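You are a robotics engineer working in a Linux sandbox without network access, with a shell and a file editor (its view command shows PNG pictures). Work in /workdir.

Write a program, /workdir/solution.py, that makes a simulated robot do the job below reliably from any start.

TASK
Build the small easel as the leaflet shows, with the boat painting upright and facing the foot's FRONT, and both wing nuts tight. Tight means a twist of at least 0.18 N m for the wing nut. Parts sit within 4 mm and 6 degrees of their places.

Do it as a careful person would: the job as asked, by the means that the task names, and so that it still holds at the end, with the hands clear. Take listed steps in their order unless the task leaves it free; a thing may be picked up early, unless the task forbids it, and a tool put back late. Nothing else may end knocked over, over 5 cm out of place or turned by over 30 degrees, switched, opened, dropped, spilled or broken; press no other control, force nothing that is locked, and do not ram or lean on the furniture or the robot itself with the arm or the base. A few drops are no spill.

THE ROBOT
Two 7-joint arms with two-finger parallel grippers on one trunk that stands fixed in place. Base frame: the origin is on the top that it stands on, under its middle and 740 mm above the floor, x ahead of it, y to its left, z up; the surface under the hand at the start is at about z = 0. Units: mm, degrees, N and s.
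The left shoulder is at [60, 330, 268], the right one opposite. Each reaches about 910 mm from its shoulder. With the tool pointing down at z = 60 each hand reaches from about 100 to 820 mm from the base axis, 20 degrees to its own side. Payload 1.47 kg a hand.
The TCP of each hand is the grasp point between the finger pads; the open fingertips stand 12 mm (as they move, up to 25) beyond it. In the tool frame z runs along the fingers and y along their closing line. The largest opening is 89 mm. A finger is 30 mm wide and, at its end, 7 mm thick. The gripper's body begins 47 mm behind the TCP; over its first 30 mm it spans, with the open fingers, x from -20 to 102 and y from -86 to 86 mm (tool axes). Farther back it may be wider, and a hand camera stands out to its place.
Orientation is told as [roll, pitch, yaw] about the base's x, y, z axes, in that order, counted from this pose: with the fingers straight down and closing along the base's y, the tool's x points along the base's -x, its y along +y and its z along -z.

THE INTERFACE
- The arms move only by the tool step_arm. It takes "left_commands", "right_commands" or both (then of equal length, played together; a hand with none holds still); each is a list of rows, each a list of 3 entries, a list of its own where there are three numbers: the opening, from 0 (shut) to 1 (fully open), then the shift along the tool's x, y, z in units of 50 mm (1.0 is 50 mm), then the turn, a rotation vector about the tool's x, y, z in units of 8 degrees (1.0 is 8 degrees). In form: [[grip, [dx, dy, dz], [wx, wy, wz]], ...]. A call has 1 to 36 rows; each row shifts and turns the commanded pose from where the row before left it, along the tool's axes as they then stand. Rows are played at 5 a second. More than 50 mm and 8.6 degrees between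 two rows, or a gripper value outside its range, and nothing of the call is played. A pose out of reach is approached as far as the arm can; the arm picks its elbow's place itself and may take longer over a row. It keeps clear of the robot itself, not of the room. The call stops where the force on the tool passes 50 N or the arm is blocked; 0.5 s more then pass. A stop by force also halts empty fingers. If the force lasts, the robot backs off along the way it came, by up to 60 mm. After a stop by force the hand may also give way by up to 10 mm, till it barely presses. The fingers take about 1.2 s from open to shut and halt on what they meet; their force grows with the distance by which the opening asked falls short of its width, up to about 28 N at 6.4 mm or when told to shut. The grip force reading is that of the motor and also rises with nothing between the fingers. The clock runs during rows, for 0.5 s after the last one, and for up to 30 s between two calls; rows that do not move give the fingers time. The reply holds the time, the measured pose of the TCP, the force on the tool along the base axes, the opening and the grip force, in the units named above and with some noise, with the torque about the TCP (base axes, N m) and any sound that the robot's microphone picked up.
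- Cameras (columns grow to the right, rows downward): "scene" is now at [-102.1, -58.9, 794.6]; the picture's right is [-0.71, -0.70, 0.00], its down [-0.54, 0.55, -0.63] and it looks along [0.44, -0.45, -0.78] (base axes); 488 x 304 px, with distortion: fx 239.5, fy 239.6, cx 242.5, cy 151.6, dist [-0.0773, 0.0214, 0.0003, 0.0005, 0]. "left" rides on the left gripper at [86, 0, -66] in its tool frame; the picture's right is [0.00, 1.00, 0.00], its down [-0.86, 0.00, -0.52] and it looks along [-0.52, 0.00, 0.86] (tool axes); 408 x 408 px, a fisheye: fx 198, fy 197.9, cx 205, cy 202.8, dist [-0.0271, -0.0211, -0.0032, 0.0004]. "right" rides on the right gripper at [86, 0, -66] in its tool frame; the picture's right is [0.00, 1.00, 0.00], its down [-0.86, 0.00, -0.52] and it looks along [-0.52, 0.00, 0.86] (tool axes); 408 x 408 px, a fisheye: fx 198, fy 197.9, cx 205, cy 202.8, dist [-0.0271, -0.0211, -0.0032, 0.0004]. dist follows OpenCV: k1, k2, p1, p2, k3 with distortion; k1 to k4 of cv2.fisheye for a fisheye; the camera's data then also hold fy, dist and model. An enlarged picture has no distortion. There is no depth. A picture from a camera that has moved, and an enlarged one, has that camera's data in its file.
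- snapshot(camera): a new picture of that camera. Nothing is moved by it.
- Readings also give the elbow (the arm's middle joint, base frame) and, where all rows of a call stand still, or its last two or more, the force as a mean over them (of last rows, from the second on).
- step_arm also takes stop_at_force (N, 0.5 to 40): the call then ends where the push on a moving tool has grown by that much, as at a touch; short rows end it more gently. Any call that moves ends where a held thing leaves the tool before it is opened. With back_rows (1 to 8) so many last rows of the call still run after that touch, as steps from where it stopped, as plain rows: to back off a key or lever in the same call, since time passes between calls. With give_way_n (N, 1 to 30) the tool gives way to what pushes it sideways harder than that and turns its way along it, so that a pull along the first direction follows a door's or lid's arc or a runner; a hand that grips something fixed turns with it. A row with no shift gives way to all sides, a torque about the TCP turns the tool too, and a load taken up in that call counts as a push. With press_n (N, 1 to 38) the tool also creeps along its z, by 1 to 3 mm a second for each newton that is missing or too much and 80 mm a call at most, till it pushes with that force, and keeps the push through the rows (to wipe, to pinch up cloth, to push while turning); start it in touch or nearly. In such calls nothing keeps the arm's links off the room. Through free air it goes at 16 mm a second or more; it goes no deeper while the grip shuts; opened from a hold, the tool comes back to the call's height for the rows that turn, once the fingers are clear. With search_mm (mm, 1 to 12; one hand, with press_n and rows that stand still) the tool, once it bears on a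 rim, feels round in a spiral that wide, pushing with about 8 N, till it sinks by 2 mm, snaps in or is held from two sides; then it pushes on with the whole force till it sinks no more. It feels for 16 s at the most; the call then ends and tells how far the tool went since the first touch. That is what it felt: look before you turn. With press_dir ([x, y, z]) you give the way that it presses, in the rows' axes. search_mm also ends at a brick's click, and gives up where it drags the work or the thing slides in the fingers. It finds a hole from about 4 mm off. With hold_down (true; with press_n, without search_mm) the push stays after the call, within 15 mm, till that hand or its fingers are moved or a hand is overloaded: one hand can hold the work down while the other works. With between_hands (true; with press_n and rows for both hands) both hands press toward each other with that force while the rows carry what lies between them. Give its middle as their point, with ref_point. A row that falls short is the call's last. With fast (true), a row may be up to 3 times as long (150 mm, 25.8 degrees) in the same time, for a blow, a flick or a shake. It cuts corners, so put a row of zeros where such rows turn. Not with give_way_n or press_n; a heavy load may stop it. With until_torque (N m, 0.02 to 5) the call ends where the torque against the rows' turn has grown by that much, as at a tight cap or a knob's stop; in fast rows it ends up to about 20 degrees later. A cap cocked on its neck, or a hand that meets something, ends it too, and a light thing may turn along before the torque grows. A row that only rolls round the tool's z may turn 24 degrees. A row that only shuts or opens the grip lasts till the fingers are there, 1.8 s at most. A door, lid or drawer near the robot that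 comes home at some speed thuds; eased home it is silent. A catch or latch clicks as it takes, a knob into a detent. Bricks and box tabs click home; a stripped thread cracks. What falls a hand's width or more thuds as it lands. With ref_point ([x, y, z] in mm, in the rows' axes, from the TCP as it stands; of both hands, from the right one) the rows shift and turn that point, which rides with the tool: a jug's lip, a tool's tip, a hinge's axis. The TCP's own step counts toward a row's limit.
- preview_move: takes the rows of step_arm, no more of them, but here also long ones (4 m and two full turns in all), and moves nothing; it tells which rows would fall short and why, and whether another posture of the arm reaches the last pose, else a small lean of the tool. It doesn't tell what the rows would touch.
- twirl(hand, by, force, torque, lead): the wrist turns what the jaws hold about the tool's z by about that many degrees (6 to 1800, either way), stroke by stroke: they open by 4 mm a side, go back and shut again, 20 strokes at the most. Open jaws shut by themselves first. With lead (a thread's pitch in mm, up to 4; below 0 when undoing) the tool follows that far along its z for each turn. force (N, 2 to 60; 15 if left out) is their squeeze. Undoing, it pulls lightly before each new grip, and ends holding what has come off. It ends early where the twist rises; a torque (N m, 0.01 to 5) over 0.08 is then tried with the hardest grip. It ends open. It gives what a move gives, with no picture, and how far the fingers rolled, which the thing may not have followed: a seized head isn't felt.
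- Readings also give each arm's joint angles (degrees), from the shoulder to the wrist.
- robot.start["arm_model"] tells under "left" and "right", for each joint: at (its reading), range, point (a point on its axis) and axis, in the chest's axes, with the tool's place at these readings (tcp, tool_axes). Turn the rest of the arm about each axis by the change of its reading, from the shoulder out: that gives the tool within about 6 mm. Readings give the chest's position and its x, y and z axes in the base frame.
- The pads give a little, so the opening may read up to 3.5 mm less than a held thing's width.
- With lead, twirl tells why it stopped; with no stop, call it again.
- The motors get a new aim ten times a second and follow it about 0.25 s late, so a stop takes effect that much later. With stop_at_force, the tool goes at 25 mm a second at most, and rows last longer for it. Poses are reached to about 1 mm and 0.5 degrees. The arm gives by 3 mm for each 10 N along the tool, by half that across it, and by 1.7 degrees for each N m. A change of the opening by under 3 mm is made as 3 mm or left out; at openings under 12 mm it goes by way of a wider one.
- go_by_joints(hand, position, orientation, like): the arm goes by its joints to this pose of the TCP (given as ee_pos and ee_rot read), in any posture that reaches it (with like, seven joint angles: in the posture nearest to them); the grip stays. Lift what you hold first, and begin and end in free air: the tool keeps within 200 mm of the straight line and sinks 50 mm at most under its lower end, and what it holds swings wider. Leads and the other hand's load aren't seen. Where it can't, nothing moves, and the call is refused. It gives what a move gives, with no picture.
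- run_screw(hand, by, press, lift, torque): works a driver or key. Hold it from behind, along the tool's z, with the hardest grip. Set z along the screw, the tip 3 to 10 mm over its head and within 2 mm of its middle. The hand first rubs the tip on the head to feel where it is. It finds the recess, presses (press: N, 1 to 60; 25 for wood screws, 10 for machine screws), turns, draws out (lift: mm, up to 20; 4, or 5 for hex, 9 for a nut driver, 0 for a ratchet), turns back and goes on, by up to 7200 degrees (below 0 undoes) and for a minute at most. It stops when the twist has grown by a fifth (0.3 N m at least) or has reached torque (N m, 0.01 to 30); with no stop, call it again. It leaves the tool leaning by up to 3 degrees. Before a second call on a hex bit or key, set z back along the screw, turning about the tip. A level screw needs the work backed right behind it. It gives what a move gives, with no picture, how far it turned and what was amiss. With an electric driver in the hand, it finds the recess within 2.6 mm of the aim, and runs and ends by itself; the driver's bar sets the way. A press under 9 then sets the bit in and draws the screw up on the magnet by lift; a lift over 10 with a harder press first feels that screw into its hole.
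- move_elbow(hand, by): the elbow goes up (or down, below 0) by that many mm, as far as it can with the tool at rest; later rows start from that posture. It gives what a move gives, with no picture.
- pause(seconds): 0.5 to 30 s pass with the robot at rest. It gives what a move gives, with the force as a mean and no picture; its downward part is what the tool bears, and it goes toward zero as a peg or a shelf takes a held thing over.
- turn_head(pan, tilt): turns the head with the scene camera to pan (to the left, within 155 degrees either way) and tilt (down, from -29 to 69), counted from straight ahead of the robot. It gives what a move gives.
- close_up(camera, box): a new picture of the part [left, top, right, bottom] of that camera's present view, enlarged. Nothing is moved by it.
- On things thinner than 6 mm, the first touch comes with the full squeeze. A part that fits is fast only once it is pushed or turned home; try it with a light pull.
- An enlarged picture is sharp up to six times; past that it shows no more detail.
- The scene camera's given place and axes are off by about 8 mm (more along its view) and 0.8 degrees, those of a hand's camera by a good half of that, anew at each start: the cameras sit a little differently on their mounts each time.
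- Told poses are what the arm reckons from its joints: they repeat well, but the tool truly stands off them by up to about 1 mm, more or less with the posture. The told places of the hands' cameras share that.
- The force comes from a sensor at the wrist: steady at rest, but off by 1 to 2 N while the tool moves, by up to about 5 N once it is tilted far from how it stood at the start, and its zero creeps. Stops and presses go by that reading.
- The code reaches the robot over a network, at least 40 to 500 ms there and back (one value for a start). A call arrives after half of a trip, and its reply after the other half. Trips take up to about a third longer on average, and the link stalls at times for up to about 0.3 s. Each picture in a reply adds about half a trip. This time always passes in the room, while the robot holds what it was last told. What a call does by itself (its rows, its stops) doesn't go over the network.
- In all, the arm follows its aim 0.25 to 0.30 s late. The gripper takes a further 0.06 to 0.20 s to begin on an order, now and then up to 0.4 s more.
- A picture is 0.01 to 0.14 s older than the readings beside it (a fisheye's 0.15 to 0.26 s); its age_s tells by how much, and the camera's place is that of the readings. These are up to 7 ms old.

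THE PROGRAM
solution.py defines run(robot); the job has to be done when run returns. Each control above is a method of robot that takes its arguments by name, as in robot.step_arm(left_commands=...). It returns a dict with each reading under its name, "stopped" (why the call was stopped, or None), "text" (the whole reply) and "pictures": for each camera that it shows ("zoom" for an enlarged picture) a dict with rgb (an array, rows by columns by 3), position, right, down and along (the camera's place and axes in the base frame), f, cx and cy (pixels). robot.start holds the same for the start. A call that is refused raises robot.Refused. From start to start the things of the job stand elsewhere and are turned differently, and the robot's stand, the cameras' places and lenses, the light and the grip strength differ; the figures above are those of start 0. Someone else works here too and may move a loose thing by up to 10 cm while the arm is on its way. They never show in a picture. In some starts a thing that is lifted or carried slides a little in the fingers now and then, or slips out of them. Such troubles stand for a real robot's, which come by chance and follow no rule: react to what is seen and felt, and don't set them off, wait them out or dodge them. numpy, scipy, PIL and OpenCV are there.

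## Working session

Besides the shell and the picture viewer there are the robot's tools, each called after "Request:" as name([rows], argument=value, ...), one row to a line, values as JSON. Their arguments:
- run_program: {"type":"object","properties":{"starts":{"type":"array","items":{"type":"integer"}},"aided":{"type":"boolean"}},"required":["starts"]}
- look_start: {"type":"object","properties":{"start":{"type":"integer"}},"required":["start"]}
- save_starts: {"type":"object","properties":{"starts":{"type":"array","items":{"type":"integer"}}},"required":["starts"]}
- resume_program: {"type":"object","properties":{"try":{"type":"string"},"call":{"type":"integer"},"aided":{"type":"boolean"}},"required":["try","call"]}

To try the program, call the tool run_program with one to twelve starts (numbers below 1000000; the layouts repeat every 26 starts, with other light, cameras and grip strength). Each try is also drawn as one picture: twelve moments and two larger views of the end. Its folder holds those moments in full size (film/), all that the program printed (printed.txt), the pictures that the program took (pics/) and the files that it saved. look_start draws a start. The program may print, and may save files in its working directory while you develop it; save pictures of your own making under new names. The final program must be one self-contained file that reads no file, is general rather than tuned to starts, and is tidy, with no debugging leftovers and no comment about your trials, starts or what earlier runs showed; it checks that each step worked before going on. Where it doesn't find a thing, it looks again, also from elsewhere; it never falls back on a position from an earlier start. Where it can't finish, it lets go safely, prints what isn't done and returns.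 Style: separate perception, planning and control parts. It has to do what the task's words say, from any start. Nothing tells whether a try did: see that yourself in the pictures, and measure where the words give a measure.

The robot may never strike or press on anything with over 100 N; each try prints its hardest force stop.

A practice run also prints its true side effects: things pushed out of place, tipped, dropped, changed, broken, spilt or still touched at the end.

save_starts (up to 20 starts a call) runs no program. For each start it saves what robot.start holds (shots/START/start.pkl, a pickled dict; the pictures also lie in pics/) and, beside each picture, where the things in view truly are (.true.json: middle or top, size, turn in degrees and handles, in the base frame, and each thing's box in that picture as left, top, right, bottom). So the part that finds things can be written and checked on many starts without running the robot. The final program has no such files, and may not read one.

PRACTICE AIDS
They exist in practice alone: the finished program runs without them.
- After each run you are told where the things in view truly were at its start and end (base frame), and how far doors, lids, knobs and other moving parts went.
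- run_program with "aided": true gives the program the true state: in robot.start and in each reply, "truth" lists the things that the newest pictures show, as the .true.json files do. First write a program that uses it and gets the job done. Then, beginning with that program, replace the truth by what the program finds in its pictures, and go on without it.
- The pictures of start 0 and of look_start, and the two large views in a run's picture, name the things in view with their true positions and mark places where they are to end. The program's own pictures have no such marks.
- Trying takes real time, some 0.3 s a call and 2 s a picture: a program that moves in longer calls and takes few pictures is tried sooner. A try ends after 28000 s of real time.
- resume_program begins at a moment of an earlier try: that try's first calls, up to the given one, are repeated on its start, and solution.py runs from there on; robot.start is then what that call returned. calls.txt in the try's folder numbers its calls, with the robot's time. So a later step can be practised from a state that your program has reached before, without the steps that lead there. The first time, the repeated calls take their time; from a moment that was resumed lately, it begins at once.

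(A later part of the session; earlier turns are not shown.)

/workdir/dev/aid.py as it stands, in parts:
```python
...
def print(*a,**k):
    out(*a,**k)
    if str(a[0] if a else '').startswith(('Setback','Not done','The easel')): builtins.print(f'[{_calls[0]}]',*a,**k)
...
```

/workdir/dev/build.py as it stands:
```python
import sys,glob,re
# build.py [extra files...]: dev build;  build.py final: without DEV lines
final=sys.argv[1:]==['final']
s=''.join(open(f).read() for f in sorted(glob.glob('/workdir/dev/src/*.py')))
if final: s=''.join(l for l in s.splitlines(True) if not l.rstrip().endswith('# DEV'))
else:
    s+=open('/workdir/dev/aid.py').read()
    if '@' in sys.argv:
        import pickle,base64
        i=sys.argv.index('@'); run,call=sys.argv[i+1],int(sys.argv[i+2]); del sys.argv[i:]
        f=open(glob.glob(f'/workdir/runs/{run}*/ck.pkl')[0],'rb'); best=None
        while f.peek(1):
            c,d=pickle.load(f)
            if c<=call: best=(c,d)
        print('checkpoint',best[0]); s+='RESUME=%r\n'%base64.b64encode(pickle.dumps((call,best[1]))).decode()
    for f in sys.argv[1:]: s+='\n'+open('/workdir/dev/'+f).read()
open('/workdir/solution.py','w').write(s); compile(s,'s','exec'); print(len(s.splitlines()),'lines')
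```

Request:
run_program(starts=[260,261,262,263,264,265,266,267,268,269,270,271])

```text
start 260: the program ran to its end; ended at 1269 s after 912 calls; force stops 0; side effects: none; picture: runs/077_start260/film.png
truly, at the start (base frame, mm): easel foot middle [441.0, -492.0, 22.0], turned 25.0 degrees; notched back rail middle [219.0, -142.0, 13.0], turned -179.0 degrees; easel upright middle [452.0, -644.0, 7.0], turned 94.0 degrees; dipper cup middle [225.0, -65.0, 16.0], turned 47.0 degrees; easel upright middle [368.0, -701.0, 7.0], turned 92.0 degrees; dipper cup middle [219.0, -243.0, 16.0], turned 154.0 degrees; easel ledge middle [424.0, -778.0, 11.0], turned -3.0 degrees; small boat painting middle [331.0, -249.0, 68.0], turned 95.0 degrees; canvas clamp middle [512.0, -327.0, 11.0], turned -177.0 degrees; head rail middle [493.0, -247.0, 6.0], turned 176.0 degrees; wing nut middle [590.0, -140.0, 9.0], turned 97.0 degrees; wing nut middle [497.0, -73.0, 11.0], turned 175.0 degrees; canvas holder middle [331.0, -249.0, 15.0], turned 95.0 degrees; leaflet middle [78.0, -636.0, 133.0], turned 84.0 degrees
truly, at the end (base frame, mm): easel foot middle [440.0, -493.0, 22.0], turned 26.0 degrees; notched back rail middle [416.0, -443.0, 17.0], turned 26.0 degrees; easel upright middle [505.0, -467.0, 125.0], turned -155.0 degrees; dipper cup middle [551.0, -461.0, 58.0], turned 72.0 degrees; easel upright middle [379.0, -528.0, 125.0], turned 24.0 degrees; dipper cup middle [347.0, -561.0, 58.0], turned 20.0 degrees; easel ledge middle [447.0, -509.0, 55.0], turned 26.0 degrees; small boat painting middle [449.0, -511.0, 116.0], turned 26.0 degrees; canvas clamp middle [446.0, -505.0, 179.0], turned 26.0 degrees; head rail middle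 [442.0, -498.0, 227.0], turned -154.0 degrees; wing nut middle [379.0, -527.0, 243.0], turned 39.0 degrees; wing nut middle [504.0, -467.0, 243.0], turned -145.0 degrees; leaflet middle [78.0, -636.0, 133.0], turned 84.0 degrees
Setback: the back rail does not go down into its place.
The easel is built, and both wing nuts are tight.

start 261: the program ran to its end; ended at 1541 s after 909 calls; force stops 0; side effects: none; picture: runs/077_start261/film.png
truly, at the start (base frame, mm): easel foot middle [516.0, -183.0, 22.0], turned -104.0 degrees; notched back rail middle [436.0, 148.0, 13.0], turned -39.0 degrees; easel upright middle [612.0, -310.0, 7.0], turned 134.0 degrees; dipper cup middle [122.0, -108.0, 16.0], turned -108.0 degrees; easel upright middle [671.0, -333.0, 7.0], turned 138.0 degrees; dipper cup middle [146.0, 152.0, 16.0], turned 93.0 degrees; easel ledge middle [749.0, -395.0, 11.0], turned -150.0 degrees; small boat painting middle [264.0, -117.0, 68.0], turned 99.0 degrees; canvas clamp middle [446.0, -22.0, 11.0], turned -137.0 degrees; head rail middle [340.0, 43.0, 6.0], turned -122.0 degrees; wing nut middle [263.0, 156.0, 11.0], turned -145.0 degrees; wing nut middle [259.0, 84.0, 9.0], turned -137.0 degrees; leaflet middle [395.0, -489.0, 133.0], turned 136.0 degrees; canvas holder middle [264.0, -117.0, 15.0], turned 99.0 degrees
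truly, at the end (base frame, mm): easel foot middle [518.0, -182.0, 22.0], turned -105.0 degrees; notched back rail middle [571.0, -196.0, 17.0], turned -105.0 degrees; easel upright middle [496.0, -249.0, 125.0], turned 74.0 degrees; dipper cup middle [470.0, -288.0, 58.0], turned 88.0 degrees; easel upright middle [531.0, -114.0, 125.0], turned -106.0 degrees; dipper cup middle [526.0, -68.0, 58.0], turned 33.0 degrees; easel ledge middle [500.0, -178.0, 55.0], turned -104.0 degrees; small boat painting middle [497.0, -177.0, 116.0], turned -104.0 degrees; canvas clamp middle [505.0, -179.0, 179.0], turned -105.0 degrees; head rail middle [514.0, -181.0, 227.0], turned -105.0 degrees; wing nut middle [496.0, -248.0, 243.0], turned -112.0 degrees; wing nut middle [531.0, -114.0, 243.0], turned -97.0 degrees; canvas holder middle [264.0, -117.0, 15.0], turned 99.0 degrees
Setback: the arm was stopped on its way: stopped (right hand): the held thing left the tool; the commanded pose is now the measured one.
Setback: the arm was stopped on its way: stopped (right hand): the held thing left the tool; the commanded pose is now the measured one.
The easel is built, and both wing nuts are tight.

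start 262: the program ran to its end; ended at 1054 s after 724 calls; force stops 0; side effects: none; picture: runs/077_start262/film.png
truly, at the start (base frame, mm): easel foot middle [462.0, -218.0, 22.0], turned 146.0 degrees; notched back rail middle [445.0, 101.0, 13.0], turned 134.0 degrees; easel upright middle [643.0, -253.0, 7.0], turned 130.0 degrees; dipper cup middle [236.0, 176.0, 16.0], turned 131.0 degrees; easel upright middle [669.0, -309.0, 7.0], turned 133.0 degrees; dipper cup middle [128.0, -48.0, 16.0], turned -88.0 degrees; easel ledge middle [679.0, -408.0, 11.0], turned -138.0 degrees; small boat painting middle [233.0, -158.0, 68.0], turned 159.0 degrees; canvas clamp middle [364.0, -23.0, 11.0], turned -161.0 degrees; head rail middle [162.0, 51.0, 6.0], turned 145.0 degrees; wing nut middle [308.0, 71.0, 11.0], turned 171.0 degrees; wing nut middle [279.0, 121.0, 11.0], turned -142.0 degrees; leaflet middle [387.0, -536.0, 133.0], turned 142.0 degrees; canvas holder middle [233.0, -158.0, 15.0], turned 159.0 degrees
truly, at the end (base frame, mm): easel foot middle [464.0, -216.0, 22.0], turned 146.0 degrees; notched back rail middle [433.0, -261.0, 17.0], turned 146.0 degrees; easel upright middle [524.0, -251.0, 125.0], turned -36.0 degrees; dipper cup middle [382.0, -134.0, 58.0], turned 59.0 degrees; easel upright middle [409.0, -172.0, 125.0], turned 144.0 degrees; dipper cup middle [570.0, -263.0, 58.0], turned -147.0 degrees; easel ledge middle [474.0, -201.0, 55.0], turned 146.0 degrees; small boat painting middle [477.0, -199.0, 116.0], turned 146.0 degrees; canvas clamp middle [472.0, -205.0, 179.0], turned 146.0 degrees; head rail middle [467.0, -213.0, 227.0], turned 146.0 degrees; wing nut middle [524.0, -251.0,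 243.0], turned 77.0 degrees; wing nut middle [409.0, -173.0, 243.0], turned -103.0 degrees
The easel is built, and both wing nuts are tight.

start 263: the program ran to its end; ended at 1494 s after 813 calls; force stops 0; side effects: none; picture: runs/077_start263/film.png
truly, at the start (base frame, mm): easel foot middle [566.0, -396.0, 22.0], turned 153.0 degrees; notched back rail middle [414.0, -114.0, 13.0], turned -143.0 degrees; easel upright middle [704.0, -473.0, 7.0], turned 132.0 degrees; dipper cup middle [243.0, -57.0, 16.0], turned -161.0 degrees; easel upright middle [741.0, -522.0, 7.0], turned 137.0 degrees; dipper cup middle [356.0, 79.0, 16.0], turned 128.0 degrees; easel ledge middle [797.0, -653.0, 11.0], turned 78.0 degrees; small boat painting middle [360.0, -324.0, 68.0], turned 97.0 degrees; canvas clamp middle [520.0, -208.0, 11.0], turned -140.0 degrees; head rail middle [492.0, -122.0, 6.0], turned -141.0 degrees; wing nut middle [329.0, -38.0, 11.0], turned -125.0 degrees; wing nut middle [444.0, 5.0, 11.0], turned -123.0 degrees; leaflet middle [450.0, -654.0, 133.0], turned 135.0 degrees; canvas holder middle [360.0, -324.0, 15.0], turned 97.0 degrees
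truly, at the end (base frame, mm): easel foot middle [566.0, -399.0, 22.0], turned 152.0 degrees; notched back rail middle [540.0, -447.0, 17.0], turned 152.0 degrees; easel upright middle [630.0, -428.0, 125.0], turned 150.0 degrees; dipper cup middle [675.0, -436.0, 58.0], turned 90.0 degrees; easel upright middle [507.0, -362.0, 125.0], turned 151.0 degrees; dipper cup middle [477.0, -326.0, 58.0], turned 56.0 degrees; easel ledge middle [574.0, -383.0, 55.0], turned 151.0 degrees; small boat painting middle [576.0, -380.0, 116.0], turned 152.0 degrees; canvas clamp middle [573.0, -387.0, 179.0], turned 151.0 degrees; head rail middle [569.0, -394.0, 227.0], turned 152.0 degrees; wing nut middle [630.0, -428.0, 243.0], turned -140.0 degrees; wing nut middle [507.0, -362.0, 243.0], turned -119.0 degrees; leaflet middle [450.0, -654.0, 133.0], turned 135.0 degrees
Setback: the fingers met something over the dipper cup.
The easel is built, and both wing nuts are tight.

start 264: the program ran to its end; ended at 1587 s after 972 calls; force stops 0; side effects: none; picture: runs/077_start264/film.png
truly, at the start (base frame, mm): easel foot middle [622.0, -226.0, 22.0], turned 150.0 degrees; notched back rail middle [167.0, -131.0, 13.0], turned 43.0 degrees; easel upright middle [700.0, -360.0, 7.0], turned 134.0 degrees; dipper cup middle [256.0, 34.0, 16.0], turned -97.0 degrees; easel upright middle [739.0, -390.0, 7.0], turned 135.0 degrees; dipper cup middle [427.0, -250.0, 16.0], turned -89.0 degrees; easel ledge middle [830.0, -479.0, 11.0], turned -169.0 degrees; small boat painting middle [317.0, -178.0, 68.0], turned 138.0 degrees; canvas clamp middle [505.0, -99.0, 11.0], turned -143.0 degrees; head rail middle [442.0, -8.0, 6.0], turned -162.0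 degrees; wing nut middle [377.0, 98.0, 9.0], turned -58.0 degrees; wing nut middle [318.0, 24.0, 11.0], turned -136.0 degrees; canvas holder middle [317.0, -178.0, 15.0], turned 138.0 degrees; leaflet middle [386.0, -552.0, 133.0], turned 142.0 degrees
truly, at the end (base frame, mm): easel foot middle [580.0, -249.0, 22.0], turned 152.0 degrees; notched back rail middle [554.0, -297.0, 17.0], turned -28.0 degrees; easel upright middle [521.0, -212.0, 125.0], turned -29.0 degrees; dipper cup middle [691.0, -283.0, 58.0], turned 179.0 degrees; easel upright middle [644.0, -277.0, 125.0], turned -30.0 degrees; dipper cup middle [490.0, -177.0, 58.0], turned -79.0 degrees; easel ledge middle [589.0, -233.0, 55.0], turned 152.0 degrees; small boat painting middle [591.0, -230.0, 116.0], turned 152.0 degrees; canvas clamp middle [587.0, -237.0, 179.0], turned 152.0 degrees; head rail middle [583.0, -243.0, 227.0], turned 153.0 degrees; wing nut middle [644.0, -277.0, 243.0], turned -118.0 degrees; wing nut middle [521.0, -212.0, 243.0], turned -99.0 degrees; leaflet middle [386.0, -552.0, 133.0], turned 142.0 degrees
Setback: the foot is not where it was.
Setback: the wing nut is not between the fingers.
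The easel is built, and both wing nuts are tight.

start 265: the program ran to its end; ended at 1130 s after 781 calls; force stops 0; side effects: none; picture: runs/077_start265/film.png
truly, at the start (base frame, mm): easel foot middle [629.0, -244.0, 22.0], turned -167.0 degrees; notched back rail middle [465.0, -4.0, 13.0], turned -131.0 degrees; easel upright middle [674.0, -458.0, 7.0], turned 136.0 degrees; dipper cup middle [290.0, -34.0, 16.0], turned 116.0 degrees; easel upright middle [788.0, -421.0, 7.0], turned 134.0 degrees; dipper cup middle [341.0, 98.0, 16.0], turned -28.0 degrees; easel ledge middle [830.0, -541.0, 11.0], turned 24.0 degrees; small boat painting middle [375.0, -197.0, 68.0], turned 120.0 degrees; canvas clamp middle [527.0, -125.0, 11.0], turned -135.0 degrees; head rail middle [493.0, -80.0, 6.0], turned -138.0 degrees; wing nut middle [437.0, 66.0, 11.0], turned -172.0 degrees; wing nut middle [348.0, -77.0, 11.0], turned -105.0 degrees; leaflet middle [442.0, -596.0, 133.0], turned 139.0 degrees; canvas holder middle [375.0, -197.0, 15.0], turned 120.0 degrees
truly, at the end (base frame, mm): easel foot middle [591.0, -254.0, 22.0], turned -143.0 degrees; notched back rail middle [623.0, -298.0, 17.0], turned -143.0 degrees; easel upright middle [644.0, -208.0, 125.0], turned -145.0 degrees; dipper cup middle [487.0, -306.0, 58.0], turned 54.0 degrees; easel upright middle [532.0, -292.0, 125.0], turned -145.0 degrees; dipper cup middle [668.0, -169.0, 58.0], turned -35.0 degrees; easel ledge middle [580.0, -240.0, 55.0], turned -143.0 degrees; small boat painting middle [578.0, -237.0, 116.0], turned -143.0 degrees; canvas clamp middle [583.0, -243.0, 179.0], turned -143.0 degrees; head rail middle [587.0, -250.0, 227.0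], turned -143.0 degrees; wing nut middle [644.0, -208.0, 243.0], turned -92.0 degrees; wing nut middle [532.0, -292.0, 243.0], turned -90.0 degrees; canvas holder middle [375.0, -197.0, 15.0], turned 120.0 degrees
The easel is built, and both wing nuts are tight.

start 266: the program ran to its end; ended at 1565 s after 908 calls; force stops 0; side effects: none; picture: runs/077_start266/film.png
truly, at the start (base frame, mm): easel foot middle [566.0, -290.0, 22.0], turned 128.0 degrees; notched back rail middle [521.0, -124.0, 13.0], turned -128.0 degrees; easel upright middle [685.0, -357.0, 7.0], turned 135.0 degrees; dipper cup middle [129.0, -125.0, 16.0], turned 137.0 degrees; easel upright middle [753.0, -435.0, 7.0], turned 121.0 degrees; dipper cup middle [205.0, -42.0, 16.0], turned -99.0 degrees; easel ledge middle [832.0, -495.0, 11.0], turned 41.0 degrees; small boat painting middle [318.0, -175.0, 68.0], turned 147.0 degrees; canvas clamp middle [486.0, -75.0, 11.0], turned -136.0 degrees; head rail middle [446.0, -5.0, 6.0], turned -152.0 degrees; wing nut middle [386.0, 94.0, 9.0], turned 62.0 degrees; wing nut middle [296.0, 26.0, 9.0], turned 45.0 degrees; leaflet middle [468.0, -502.0, 133.0], turned 133.0 degrees; canvas holder middle [318.0, -175.0, 15.0], turned 147.0 degrees
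truly, at the end (base frame, mm): easel foot middle [564.0, -291.0, 22.0], turned 128.0 degrees; notched back rail middle [521.0, -324.0, 17.0], turned 128.0 degrees; easel upright middle [525.0, -233.0, 125.0], turned -54.0 degrees; dipper cup middle [649.0, -368.0, 58.0], turned -2.0 degrees; easel upright middle [611.0, -343.0, 125.0], turned -53.0 degrees; dipper cup middle [511.0, -187.0, 58.0], turned -89.0 degrees; easel ledge middle [578.0, -280.0, 55.0], turned 127.0 degrees; small boat painting middle [581.0, -278.0, 116.0], turned 127.0 degrees; canvas clamp middle [575.0, -282.0, 179.0], turned 127.0 degrees; head rail middle [567.0, -289.0, 227.0], turned 128.0 degrees; wing nut middle [610.0, -343.0, 243.0], turned -124.0 degrees; wing nut middle [525.0, -233.0, 243.0], turned 78.0 degrees; leaflet middle [468.0, -502.0, 133.0], turned 133.0 degrees
Setback: the canvas clamp has moved.
Setback: the dipper cup is not between the fingers.
The easel is built, and both wing nuts are tight.

start 267: the program ran to its end; ended at 1222 s after 826 calls; force stops 0; side effects: none; picture: runs/077_start267/film.png
truly, at the start (base frame, mm): easel foot middle [551.0, -260.0, 22.0], turned 136.0 degrees; notched back rail middle [394.0, -6.0, 13.0], turned -127.0 degrees; easel upright middle [698.0, -296.0, 7.0], turned 136.0 degrees; dipper cup middle [499.0, 0.0, 16.0], turned -67.0 degrees; easel upright middle [720.0, -377.0, 7.0], turned 148.0 degrees; dipper cup middle [471.0, -362.0, 16.0], turned -11.0 degrees; easel ledge middle [732.0, -517.0, 11.0], turned -125.0 degrees; small boat painting middle [296.0, -157.0, 68.0], turned 163.0 degrees; canvas clamp middle [666.0, -135.0, 11.0], turned -48.0 degrees; head rail middle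 [482.0, -157.0, 6.0], turned -133.0 degrees; wing nut middle [396.0, 84.0, 11.0], turned -171.0 degrees; wing nut middle [320.0, 44.0, 9.0], turned -86.0 degrees; leaflet middle [370.0, -564.0, 133.0], turned 129.0 degrees; canvas holder middle [296.0, -157.0, 15.0], turned 163.0 degrees
truly, at the end (base frame, mm): easel foot middle [550.0, -260.0, 22.0], turned 135.0 degrees; notched back rail middle [511.0, -299.0, 17.0], turned 135.0 degrees; easel upright middle [603.0, -305.0, 125.0], turned -45.0 degrees; dipper cup middle [484.0, -165.0, 58.0], turned -95.0 degrees; easel upright middle [504.0, -207.0, 125.0], turned 133.0 degrees; dipper cup middle [645.0, -325.0, 58.0], turned -35.0 degrees; easel ledge middle [562.0, -247.0, 55.0], turned 135.0 degrees; small boat painting middle [566.0, -245.0, 116.0], turned 135.0 degrees; canvas clamp middle [560.0, -250.0, 179.0], turned 135.0 degrees; head rail middle [553.0, -257.0, 227.0], turned 136.0 degrees; wing nut middle [504.0, -208.0, 243.0], turned -114.0 degrees; wing nut middle [603.0, -305.0, 243.0], turned -115.0 degrees; leaflet middle [370.0, -564.0, 133.0], turned 129.0 degrees
The easel is built, and both wing nuts are tight.

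start 268: the program ran to its end; ended at 1608 s after 906 calls; force stops 0; side effects: none; picture: runs/077_start268/film.png
truly, at the start (base frame, mm): easel foot middle [575.0, -326.0, 22.0], turned 151.0 degrees; notched back rail middle [183.0, -9.0, 13.0], turned 150.0 degrees; easel upright middle [717.0, -394.0, 7.0], turned 137.0 degrees; dipper cup middle [129.0, -133.0, 16.0], turned 98.0 degrees; easel upright middle [731.0, -464.0, 7.0], turned 129.0 degrees; dipper cup middle [254.0, -152.0, 16.0], turned 127.0 degrees; easel ledge middle [829.0, -564.0, 11.0], turned 38.0 degrees; small boat painting middle [341.0, -256.0, 68.0], turned 129.0 degrees; canvas clamp middle [481.0, -163.0, 11.0], turned -134.0 degrees; head rail middle [388.0, -91.0, 6.0], turned -123.0 degrees; wing nut middle [287.0, 8.0, 11.0], turned -133.0 degrees; wing nut middle [364.0, -23.0, 11.0], turned -157.0 degrees; leaflet middle [382.0, -531.0, 133.0], turned 133.0 degrees; canvas holder middle [341.0, -256.0, 15.0], turned 129.0 degrees
truly, at the end (base frame, mm): easel foot middle [574.0, -323.0, 22.0], turned 150.0 degrees; notched back rail middle [547.0, -371.0, 17.0], turned 150.0 degrees; easel upright middle [516.0, -284.0, 125.0], turned -32.0 degrees; dipper cup middle [682.0, -361.0, 58.0], turned -48.0 degrees; easel upright middle [637.0, -353.0, 125.0], turned -30.0 degrees; dipper cup middle [488.0, -248.0, 58.0], turned 133.0 degrees; easel ledge middle [584.0, -307.0, 55.0], turned 150.0 degrees; small boat painting middle [587.0, -305.0, 116.0], turned 150.0 degrees; canvas clamp middle [582.0, -311.0, 179.0], turned 150.0 degrees; head rail middle [577.0, -319.0, 227.0], turned 151.0 degrees; wing nut middle [637.0, -353.0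, 243.0], turned -122.0 degrees; wing nut middle [517.0, -284.0, 243.0], turned -118.0 degrees; leaflet middle [382.0, -531.0, 133.0], turned 133.0 degrees
Setback: the ledge is not between the fingers.
Setback: the upright has moved between the fingers.
The easel is built, and both wing nuts are tight.

start 269: the program ran to its end; ended at 1328 s after 820 calls; force stops 0; side effects: none; picture: runs/077_start269/film.png
truly, at the start (base frame, mm): easel foot middle [599.0, -232.0, 22.0], turned 158.0 degrees; notched back rail middle [421.0, 5.0, 13.0], turned -136.0 degrees; easel upright middle [676.0, -383.0, 7.0], turned 137.0 degrees; dipper cup middle [303.0, 71.0, 16.0], turned 40.0 degrees; easel upright middle [736.0, -395.0, 7.0], turned 135.0 degrees; dipper cup middle [99.0, -89.0, 16.0], turned 17.0 degrees; easel ledge middle [784.0, -510.0, 11.0], turned -110.0 degrees; small boat painting middle [296.0, -165.0, 68.0], turned 104.0 degrees; canvas clamp middle [487.0, -91.0, 11.0], turned -127.0 degrees; head rail middle [432.0, -37.0, 6.0], turned -135.0 degrees; wing nut middle [418.0, 86.0, 11.0], turned -133.0 degrees; wing nut middle [231.0, -20.0, 11.0], turned -121.0 degrees; leaflet middle [406.0, -508.0, 133.0], turned 130.0 degrees; canvas holder middle [296.0, -165.0, 15.0], turned 104.0 degrees
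truly, at the end (base frame, mm): easel foot middle [598.0, -235.0, 22.0], turned 158.0 degrees; notched back rail middle [577.0, -286.0, 17.0], turned 158.0 degrees; easel upright middle [535.0, -204.0, 125.0], turned -24.0 degrees; dipper cup middle [500.0, -173.0, 58.0], turned 56.0 degrees; easel upright middle [664.0, -257.0, 125.0], turned -23.0 degrees; dipper cup middle [711.0, -259.0, 58.0], turned -105.0 degrees; easel ledge middle [605.0, -219.0, 55.0], turned 158.0 degrees; small boat painting middle [606.0, -216.0, 116.0], turned 158.0 degrees; canvas clamp middle [603.0, -222.0, 179.0], turned 158.0 degrees; head rail middle [600.0, -231.0, 227.0], turned 158.0 degrees; wing nut middle [664.0, -257.0, 243.0], turned -112.0 degrees; wing nut middle [535.0, -204.0, 243.0], turned -107.0 degrees; leaflet middle [406.0, -508.0, 133.0], turned 130.0 degrees
Setback: the fingers met something over the upright.
The easel is built, and both wing nuts are tight.

start 270: the program ran to its end; ended at 2038 s after 1206 calls; force stops 0; side effects: none; picture: runs/077_start270/film.png
truly, at the start (base frame, mm): easel foot middle [597.0, -270.0, 22.0], turned 137.0 degrees; notched back rail middle [426.0, 33.0, 13.0], turned -136.0 degrees; easel upright middle [682.0, -361.0, 7.0], turned 133.0 degrees; dipper cup middle [194.0, -61.0, 16.0], turned -174.0 degrees; easel upright middle [746.0, -374.0, 7.0], turned 137.0 degrees; dipper cup middle [289.0, 148.0, 16.0], turned -172.0 degrees; easel ledge middle [817.0, -467.0, 11.0], turned -113.0 degrees; small boat painting middle [287.0, -175.0, 68.0], turned 127.0 degrees; canvas clamp middle [473.0, -144.0, 11.0], turned -142.0 degrees; head rail middle [451.0, -46.0, 6.0], turned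 -149.0 degrees; wing nut middle [342.0, 110.0, 11.0], turned -122.0 degrees; wing nut middle [314.0, 33.0, 11.0], turned -103.0 degrees; leaflet middle [433.0, -497.0, 133.0], turned 131.0 degrees; canvas holder middle [287.0, -175.0, 15.0], turned 127.0 degrees
truly, at the end (base frame, mm): easel foot middle [591.0, -268.0, 22.0], turned 134.0 degrees; notched back rail middle [552.0, -306.0, 17.0], turned 135.0 degrees; easel upright middle [546.0, -215.0, 125.0], turned -47.0 degrees; dipper cup middle [684.0, -334.0, 58.0], turned 72.0 degrees; easel upright middle [643.0, -314.0, 125.0], turned -46.0 degrees; dipper cup middle [527.0, -173.0, 58.0], turned 92.0 degrees; easel ledge middle [604.0, -256.0, 55.0], turned 134.0 degrees; small boat painting middle [605.0, -253.0, 116.0], turned 134.0 degrees; canvas clamp middle [601.0, -259.0, 179.0], turned 134.0 degrees; head rail middle [594.0, -265.0, 227.0], turned 135.0 degrees; wing nut middle [546.0, -215.0, 243.0], turned -114.0 degrees; wing nut middle [643.0, -314.0, 243.0], turned -117.0 degrees; leaflet middle [433.0, -497.0, 133.0], turned 131.0 degrees
Setback: the back rail is not between the fingers.
Setback: the back rail does not go down into its place.
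Setback: the upright is not between the fingers.
Setback: there is no free way for the arm.
The easel is built, and both wing nuts are tight.

start 271: the program ran to its end; ended at 1347 s after 861 calls; force stops 0; side effects: none; picture: runs/077_start271/film.png
truly, at the start (base frame, mm): easel foot middle [617.0, -346.0, 22.0], turned 121.0 degrees; notched back rail middle [284.0, -128.0, 13.0], turned 118.0 degrees; easel upright middle [676.0, -510.0, 7.0], turned 135.0 degrees; dipper cup middle [174.0, -156.0, 16.0], turned 54.0 degrees; easel upright middle [785.0, -509.0, 7.0], turned 136.0 degrees; dipper cup middle [181.0, -391.0, 16.0], turned 154.0 degrees; easel ledge middle [762.0, -663.0, 11.0], turned -135.0 degrees; small boat painting middle [389.0, -380.0, 68.0], turned 135.0 degrees; canvas clamp middle [511.0, -209.0, 11.0], turned -144.0 degrees; head rail middle [457.0, -148.0, 6.0], turned -146.0 degrees; wing nut middle [422.0, -100.0, 11.0], turned -120.0 degrees; wing nut middle [388.0, -30.0, 11.0], turned -96.0 degrees; leaflet middle [367.0, -670.0, 133.0], turned 142.0 degrees; canvas holder middle [389.0, -380.0, 15.0], turned 135.0 degrees
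truly, at the end (base frame, mm): easel foot middle [615.0, -347.0, 22.0], turned 120.0 degrees; notched back rail middle [568.0, -375.0, 17.0], turned 120.0 degrees; easel upright middle [584.0, -285.0, 125.0], turned -62.0 degrees; dipper cup middle [576.0, -238.0, 58.0], turned 68.0 degrees; easel upright middle [655.0, -405.0, 125.0], turned -60.0 degrees; dipper cup middle [690.0, -435.0, 58.0], turned 104.0 degrees; easel ledge middle [630.0, -338.0, 55.0], turned 120.0 degrees; small boat painting middle [634.0, -337.0, 116.0], turned 120.0 degrees; canvas clamp middle [627.0, -341.0, 179.0], turned 120.0 degrees; head rail middle [619.0, -346.0, 227.0], turned 121.0 degrees; wing nut middle [584.0, -285.0, 243.0], turned -109.0 degrees; wing nut middle [654.0, -405.0, 243.0], turned -132.0 degrees; leaflet middle [367.0, -670.0, 133.0], turned 142.0 degrees; canvas holder middle [389.0, -380.0, 15.0], turned 135.0 degrees
Setback: the dipper cup is not between the fingers.
The easel is built, and both wing nuts are tight.
```

```bash
cd /workdir; cp solution.py /tmp/final_077.py; ls runs/077_start260 runs/077_start260/pics | head -20; ls runs/077_start260/pics | wc -l; cat runs/077_start270/printed.txt; sed -n 150,260p runs/077_start260/calls.txt | cut -c1-110 | awk 'NR%4==0'
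```

```text
runs/077_start260:
calls.txt
film
film.png
pics
printed.txt
solution.py

runs/077_start260/pics:
000_left.json
000_left.png
000_right.json
000_right.png
000_scene.json
000_scene.png
013_right.json
013_right.png
017_right.json
017_right.png
021_right.json
382
Setback: the back rail is not between the fingers.
Setback: the back rail does not go down into its place.
Setback: the upright is not between the fingers.
Setback: there is no free way for the arm.
The easel is built, and both wing nuts are tight.
153 219.6 s step_arm
157 223.2 s pause
161 228.8 s go_by_joints
165 234.1 s pause
169 237.0 s pause
173 239.9 s pause
177 243.1 s pause
181 249.1 s step_arm
185 252.9 s step_arm
189 255.9 s pause
193 260.1 s pause
197 263.2 s step_arm
201 266.1 s close_up
205 270.3 s pause
209 273.1 s step_arm
213 277.2 s step_arm
217 280.3 s pause
221 284.4 s pause
225 287.5 s step_arm
229 290.4 s close_up
233 294.6 s pause
237 297.3 s step_arm
241 301.4 s step_arm
245 304.4 s pause
249 308.4 s pause
253 311.6 s step_arm
257 314.5 s close_up
```

View /workdir/runs/077_start270/film.png

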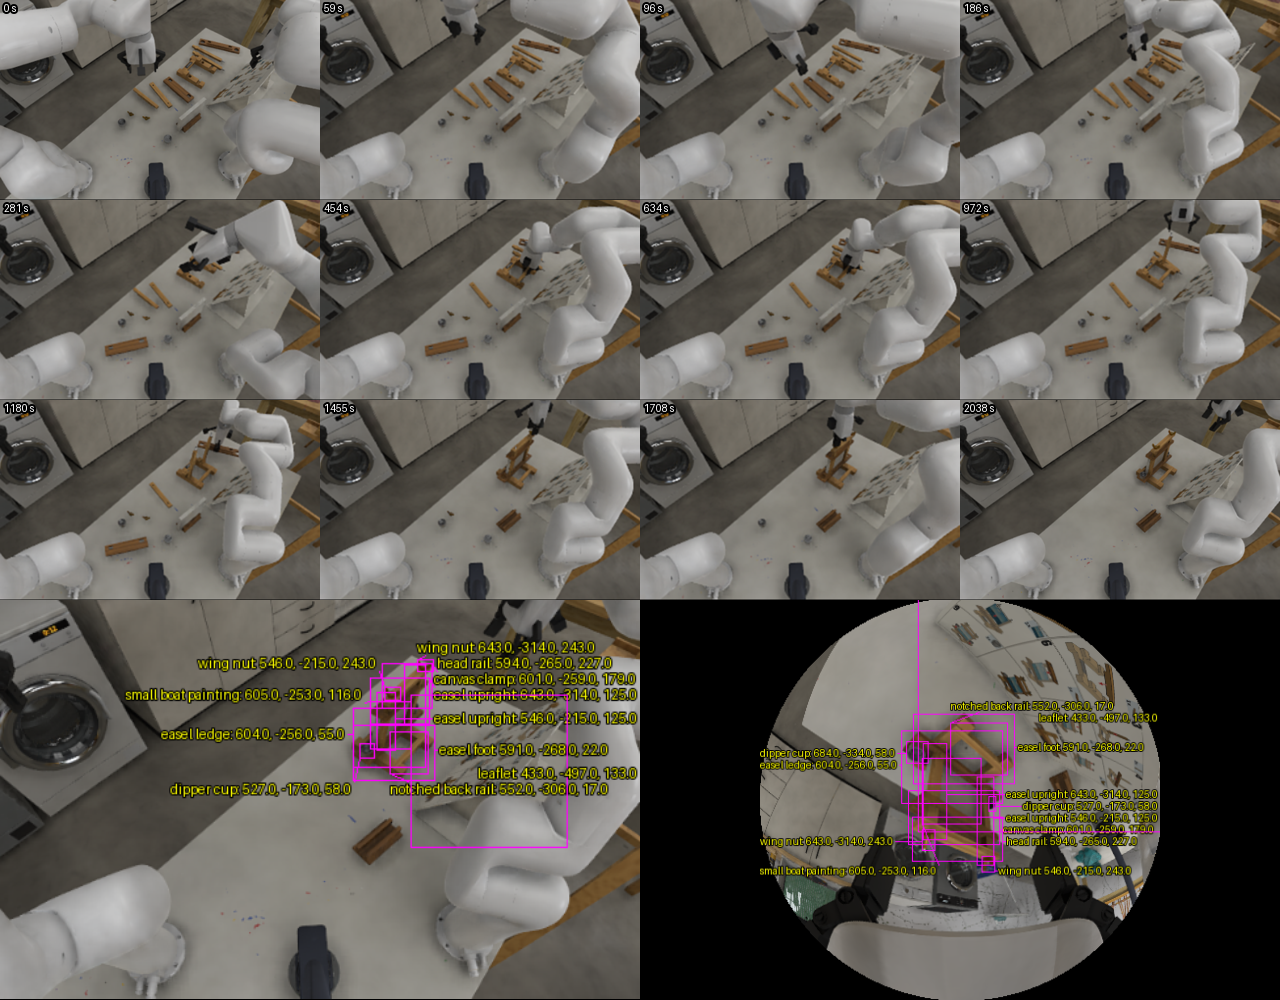

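```bash
cd /workdir/dev; python build.py
```

```text
2942 lines
```

Request:
run_program(starts=[260,270], aided=true)

```text
start 260: the program ran to its end; ended at 1256 s after 882 calls; force stops 0; side effects: none; picture: runs/078_start260/film.png
truly, at the start (base frame, mm): easel foot middle [441.0, -492.0, 22.0], turned 25.0 degrees; notched back rail middle [219.0, -142.0, 13.0], turned -179.0 degrees; easel upright middle [452.0, -644.0, 7.0], turned 94.0 degrees; dipper cup middle [225.0, -65.0, 16.0], turned 47.0 degrees; easel upright middle [368.0, -701.0, 7.0], turned 92.0 degrees; dipper cup middle [219.0, -243.0, 16.0], turned 154.0 degrees; easel ledge middle [424.0, -778.0, 11.0], turned -3.0 degrees; small boat painting middle [331.0, -249.0, 68.0], turned 95.0 degrees; canvas clamp middle [512.0, -327.0, 11.0], turned -177.0 degrees; head rail middle [493.0, -247.0, 6.0], turned 176.0 degrees; wing nut middle [590.0, -140.0, 9.0], turned 97.0 degrees; wing nut middle [497.0, -73.0, 11.0], turned 175.0 degrees; canvas holder middle [331.0, -249.0, 15.0], turned 95.0 degrees; leaflet middle [78.0, -636.0, 133.0], turned 84.0 degrees
truly, at the end (base frame, mm): easel foot middle [439.0, -489.0, 22.0], turned 24.0 degrees; notched back rail middle [417.0, -439.0, 17.0], turned -156.0 degrees; easel upright middle [504.0, -465.0, 125.0], turned -157.0 degrees; dipper cup middle [551.0, -460.0, 58.0], turned 67.0 degrees; easel upright middle [377.0, -522.0, 125.0], turned 23.0 degrees; dipper cup middle [345.0, -555.0, 58.0], turned 16.0 degrees; easel ledge middle [446.0, -505.0, 55.0], turned 25.0 degrees; small boat painting middle [449.0, -509.0, 116.0], turned 25.0 degrees; canvas clamp middle [444.0, -501.0, 179.0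], turned 24.0 degrees; head rail middle [440.0, -494.0, 227.0], turned -155.0 degrees; wing nut middle [378.0, -522.0, 243.0], turned 35.0 degrees; wing nut middle [504.0, -465.0, 243.0], turned -145.0 degrees; leaflet middle [78.0, -636.0, 133.0], turned 84.0 degrees
[721] Setback: the dipper cup is not where it was.
[882] The easel is built, and both wing nuts are tight.

start 270: the program ran to its end; ended at 1324 s after 784 calls; force stops 0; side effects: none; picture: runs/078_start270/film.png
truly, at the start (base frame, mm): easel foot middle [597.0, -270.0, 22.0], turned 137.0 degrees; notched back rail middle [426.0, 33.0, 13.0], turned -136.0 degrees; easel upright middle [682.0, -361.0, 7.0], turned 133.0 degrees; dipper cup middle [194.0, -61.0, 16.0], turned -174.0 degrees; easel upright middle [746.0, -374.0, 7.0], turned 137.0 degrees; dipper cup middle [289.0, 148.0, 16.0], turned -172.0 degrees; easel ledge middle [817.0, -467.0, 11.0], turned -113.0 degrees; small boat painting middle [287.0, -175.0, 68.0], turned 127.0 degrees; canvas clamp middle [473.0, -144.0, 11.0], turned -142.0 degrees; head rail middle [451.0, -46.0, 6.0], turned -149.0 degrees; wing nut middle [342.0, 110.0, 11.0], turned -122.0 degrees; wing nut middle [314.0, 33.0, 11.0], turned -103.0 degrees; leaflet middle [433.0, -497.0, 133.0], turned 131.0 degrees; canvas holder middle [287.0, -175.0, 15.0], turned 127.0 degrees
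truly, at the end (base frame, mm): easel foot middle [596.0, -273.0, 22.0], turned 137.0 degrees; notched back rail middle [558.0, -313.0, 17.0], turned 137.0 degrees; easel upright middle [548.0, -222.0, 125.0], turned -44.0 degrees; dipper cup middle [693.0, -334.0, 58.0], turned 74.0 degrees; easel upright middle [650.0, -317.0, 125.0], turned -45.0 degrees; dipper cup middle [527.0, -180.0, 58.0], turned 74.0 degrees; easel ledge middle [608.0, -260.0, 55.0], turned 137.0 degrees; small boat painting middle [610.0, -257.0, 116.0], turned 137.0 degrees; canvas clamp middle [605.0, -263.0, 179.0], turned 137.0 degrees; head rail middle [599.0, -269.0, 227.0], turned 138.0 degrees; wing nut middle [650.0, -317.0, 243.0], turned -114.0 degrees; wing nut middle [548.0, -222.0, 243.0], turned -114.0 degrees; leaflet middle [433.0, -497.0, 133.0], turned 131.0 degrees
[784] The easel is built, and both wing nuts are tight.
```

```bash
cd /workdir; cp /tmp/final_077.py solution.py; ls runs/077_start260/pics/*.png | sed 's|.*/||' | awk -F_ '$1>150 && $1<380' | tr '\n' ' '; python - <<'E'
import cv2,glob,numpy as np,os
fs=[f for f in sorted(glob.glob('/workdir/runs/077_start260/pics/*_zoom.png')) if 165<int(os.path.basename(f).split('_')[0])<380]
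ims=[]
for f in fs[:30]:
    im=cv2.resize(cv2.imread(f),(320,320)); cv2.putText(im,os.path.basename(f)[:4],(4,18),0,.6,(0,0,255),2); ims.append(im)
while len(ims)%6: ims.append(ims[0]*0)
cv2.imwrite('/workdir/dev/o.png',np.vstack([np.hstack(ims[i:i+6]) for i in range(0,len(ims),6)]))
E
```

```text
156_zoom.png 165_right.png 166_zoom.png 174_right.png 175_zoom.png 182_zoom.png 194_zoom.png 195_zoom.png 198_zoom.png 199_zoom.png 202_zoom.png 216_zoom.png 224_zoom.png 231_zoom.png 239_zoom.png 246_zoom.png 253_zoom.png 261_zoom.png 268_zoom.png 275_zoom.png 283_zoom.png 290_zoom.png 298_zoom.png 313_right.png 314_zoom.png 319_right.png 322_right.png 326_right.png 331_right.png 336_right.png 337_zoom.png 343_zoom.png 354_zoom.png 355_zoom.png 358_zoom.png 359_zoom.png 362_zoom.png 373_zoom.png 378_right.png 379_zoom.png 
```

View /workdir/dev/o.png

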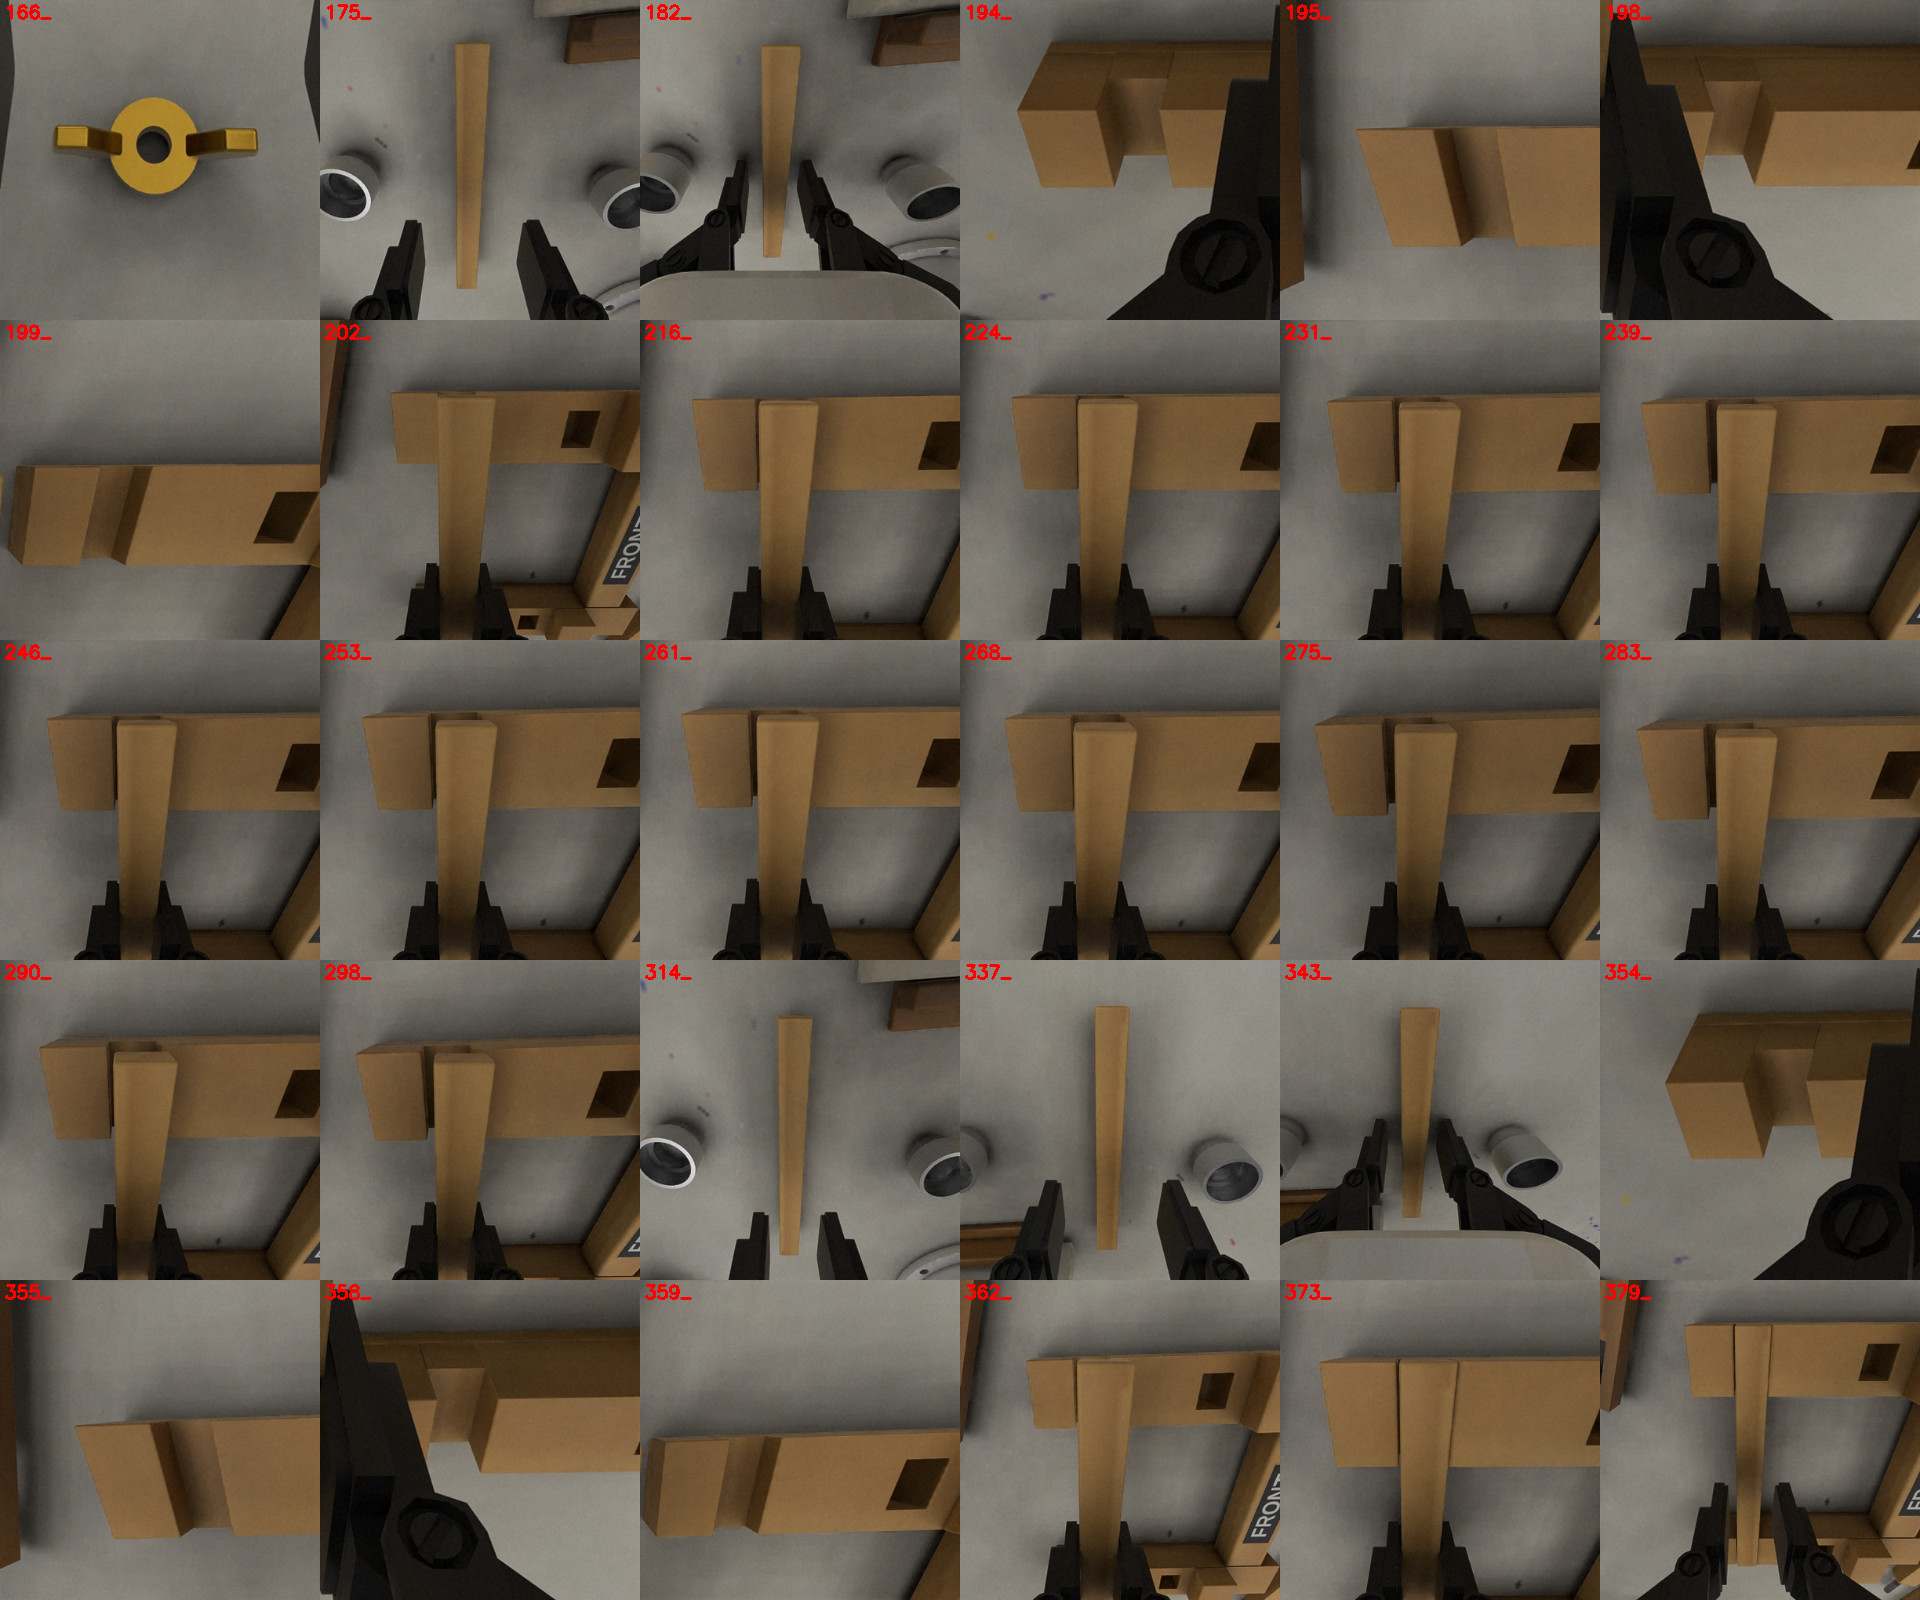

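```bash
cd /workdir; python - <<'E'
import cv2,glob,numpy as np,os
L=[l.split() for l in open('/workdir/runs/077_start270/calls.txt')]
T={int(l[0]):float(l[1]) for l in L if l[0].isdigit()}
print([(a,round(T[a+1]-T[a])) for a in T if a+1 in T and T[a+1]-T[a]>12])
fs=sorted(glob.glob('/workdir/runs/077_start270/pics/*.png'),key=lambda f:int(os.path.basename(f).split('_')[0]))
fs=[f for f in fs if 500<int(os.path.basename(f).split('_')[0])<760]
print(len(fs))
ims=[]
for f in fs[:63]:
    im=cv2.resize(cv2.imread(f),(220,220),interpolation=cv2.INTER_AREA); cv2.putText(im,os.path.basename(f)[:4],(4,18),0,.6,(0,0,255),2); ims.append(im)
while len(ims)%9: ims.append(ims[0]*0)
cv2.imwrite('/workdir/dev/o.png',np.vstack([np.hstack(ims[i:i+9]) for i in range(0,len(ims),9)]))
E
```

```text
[(109, 32), (139, 27), (185, 32), (379, 31), (531, 33), (596, 32), (626, 32), (668, 23), (689, 13)]
57
```

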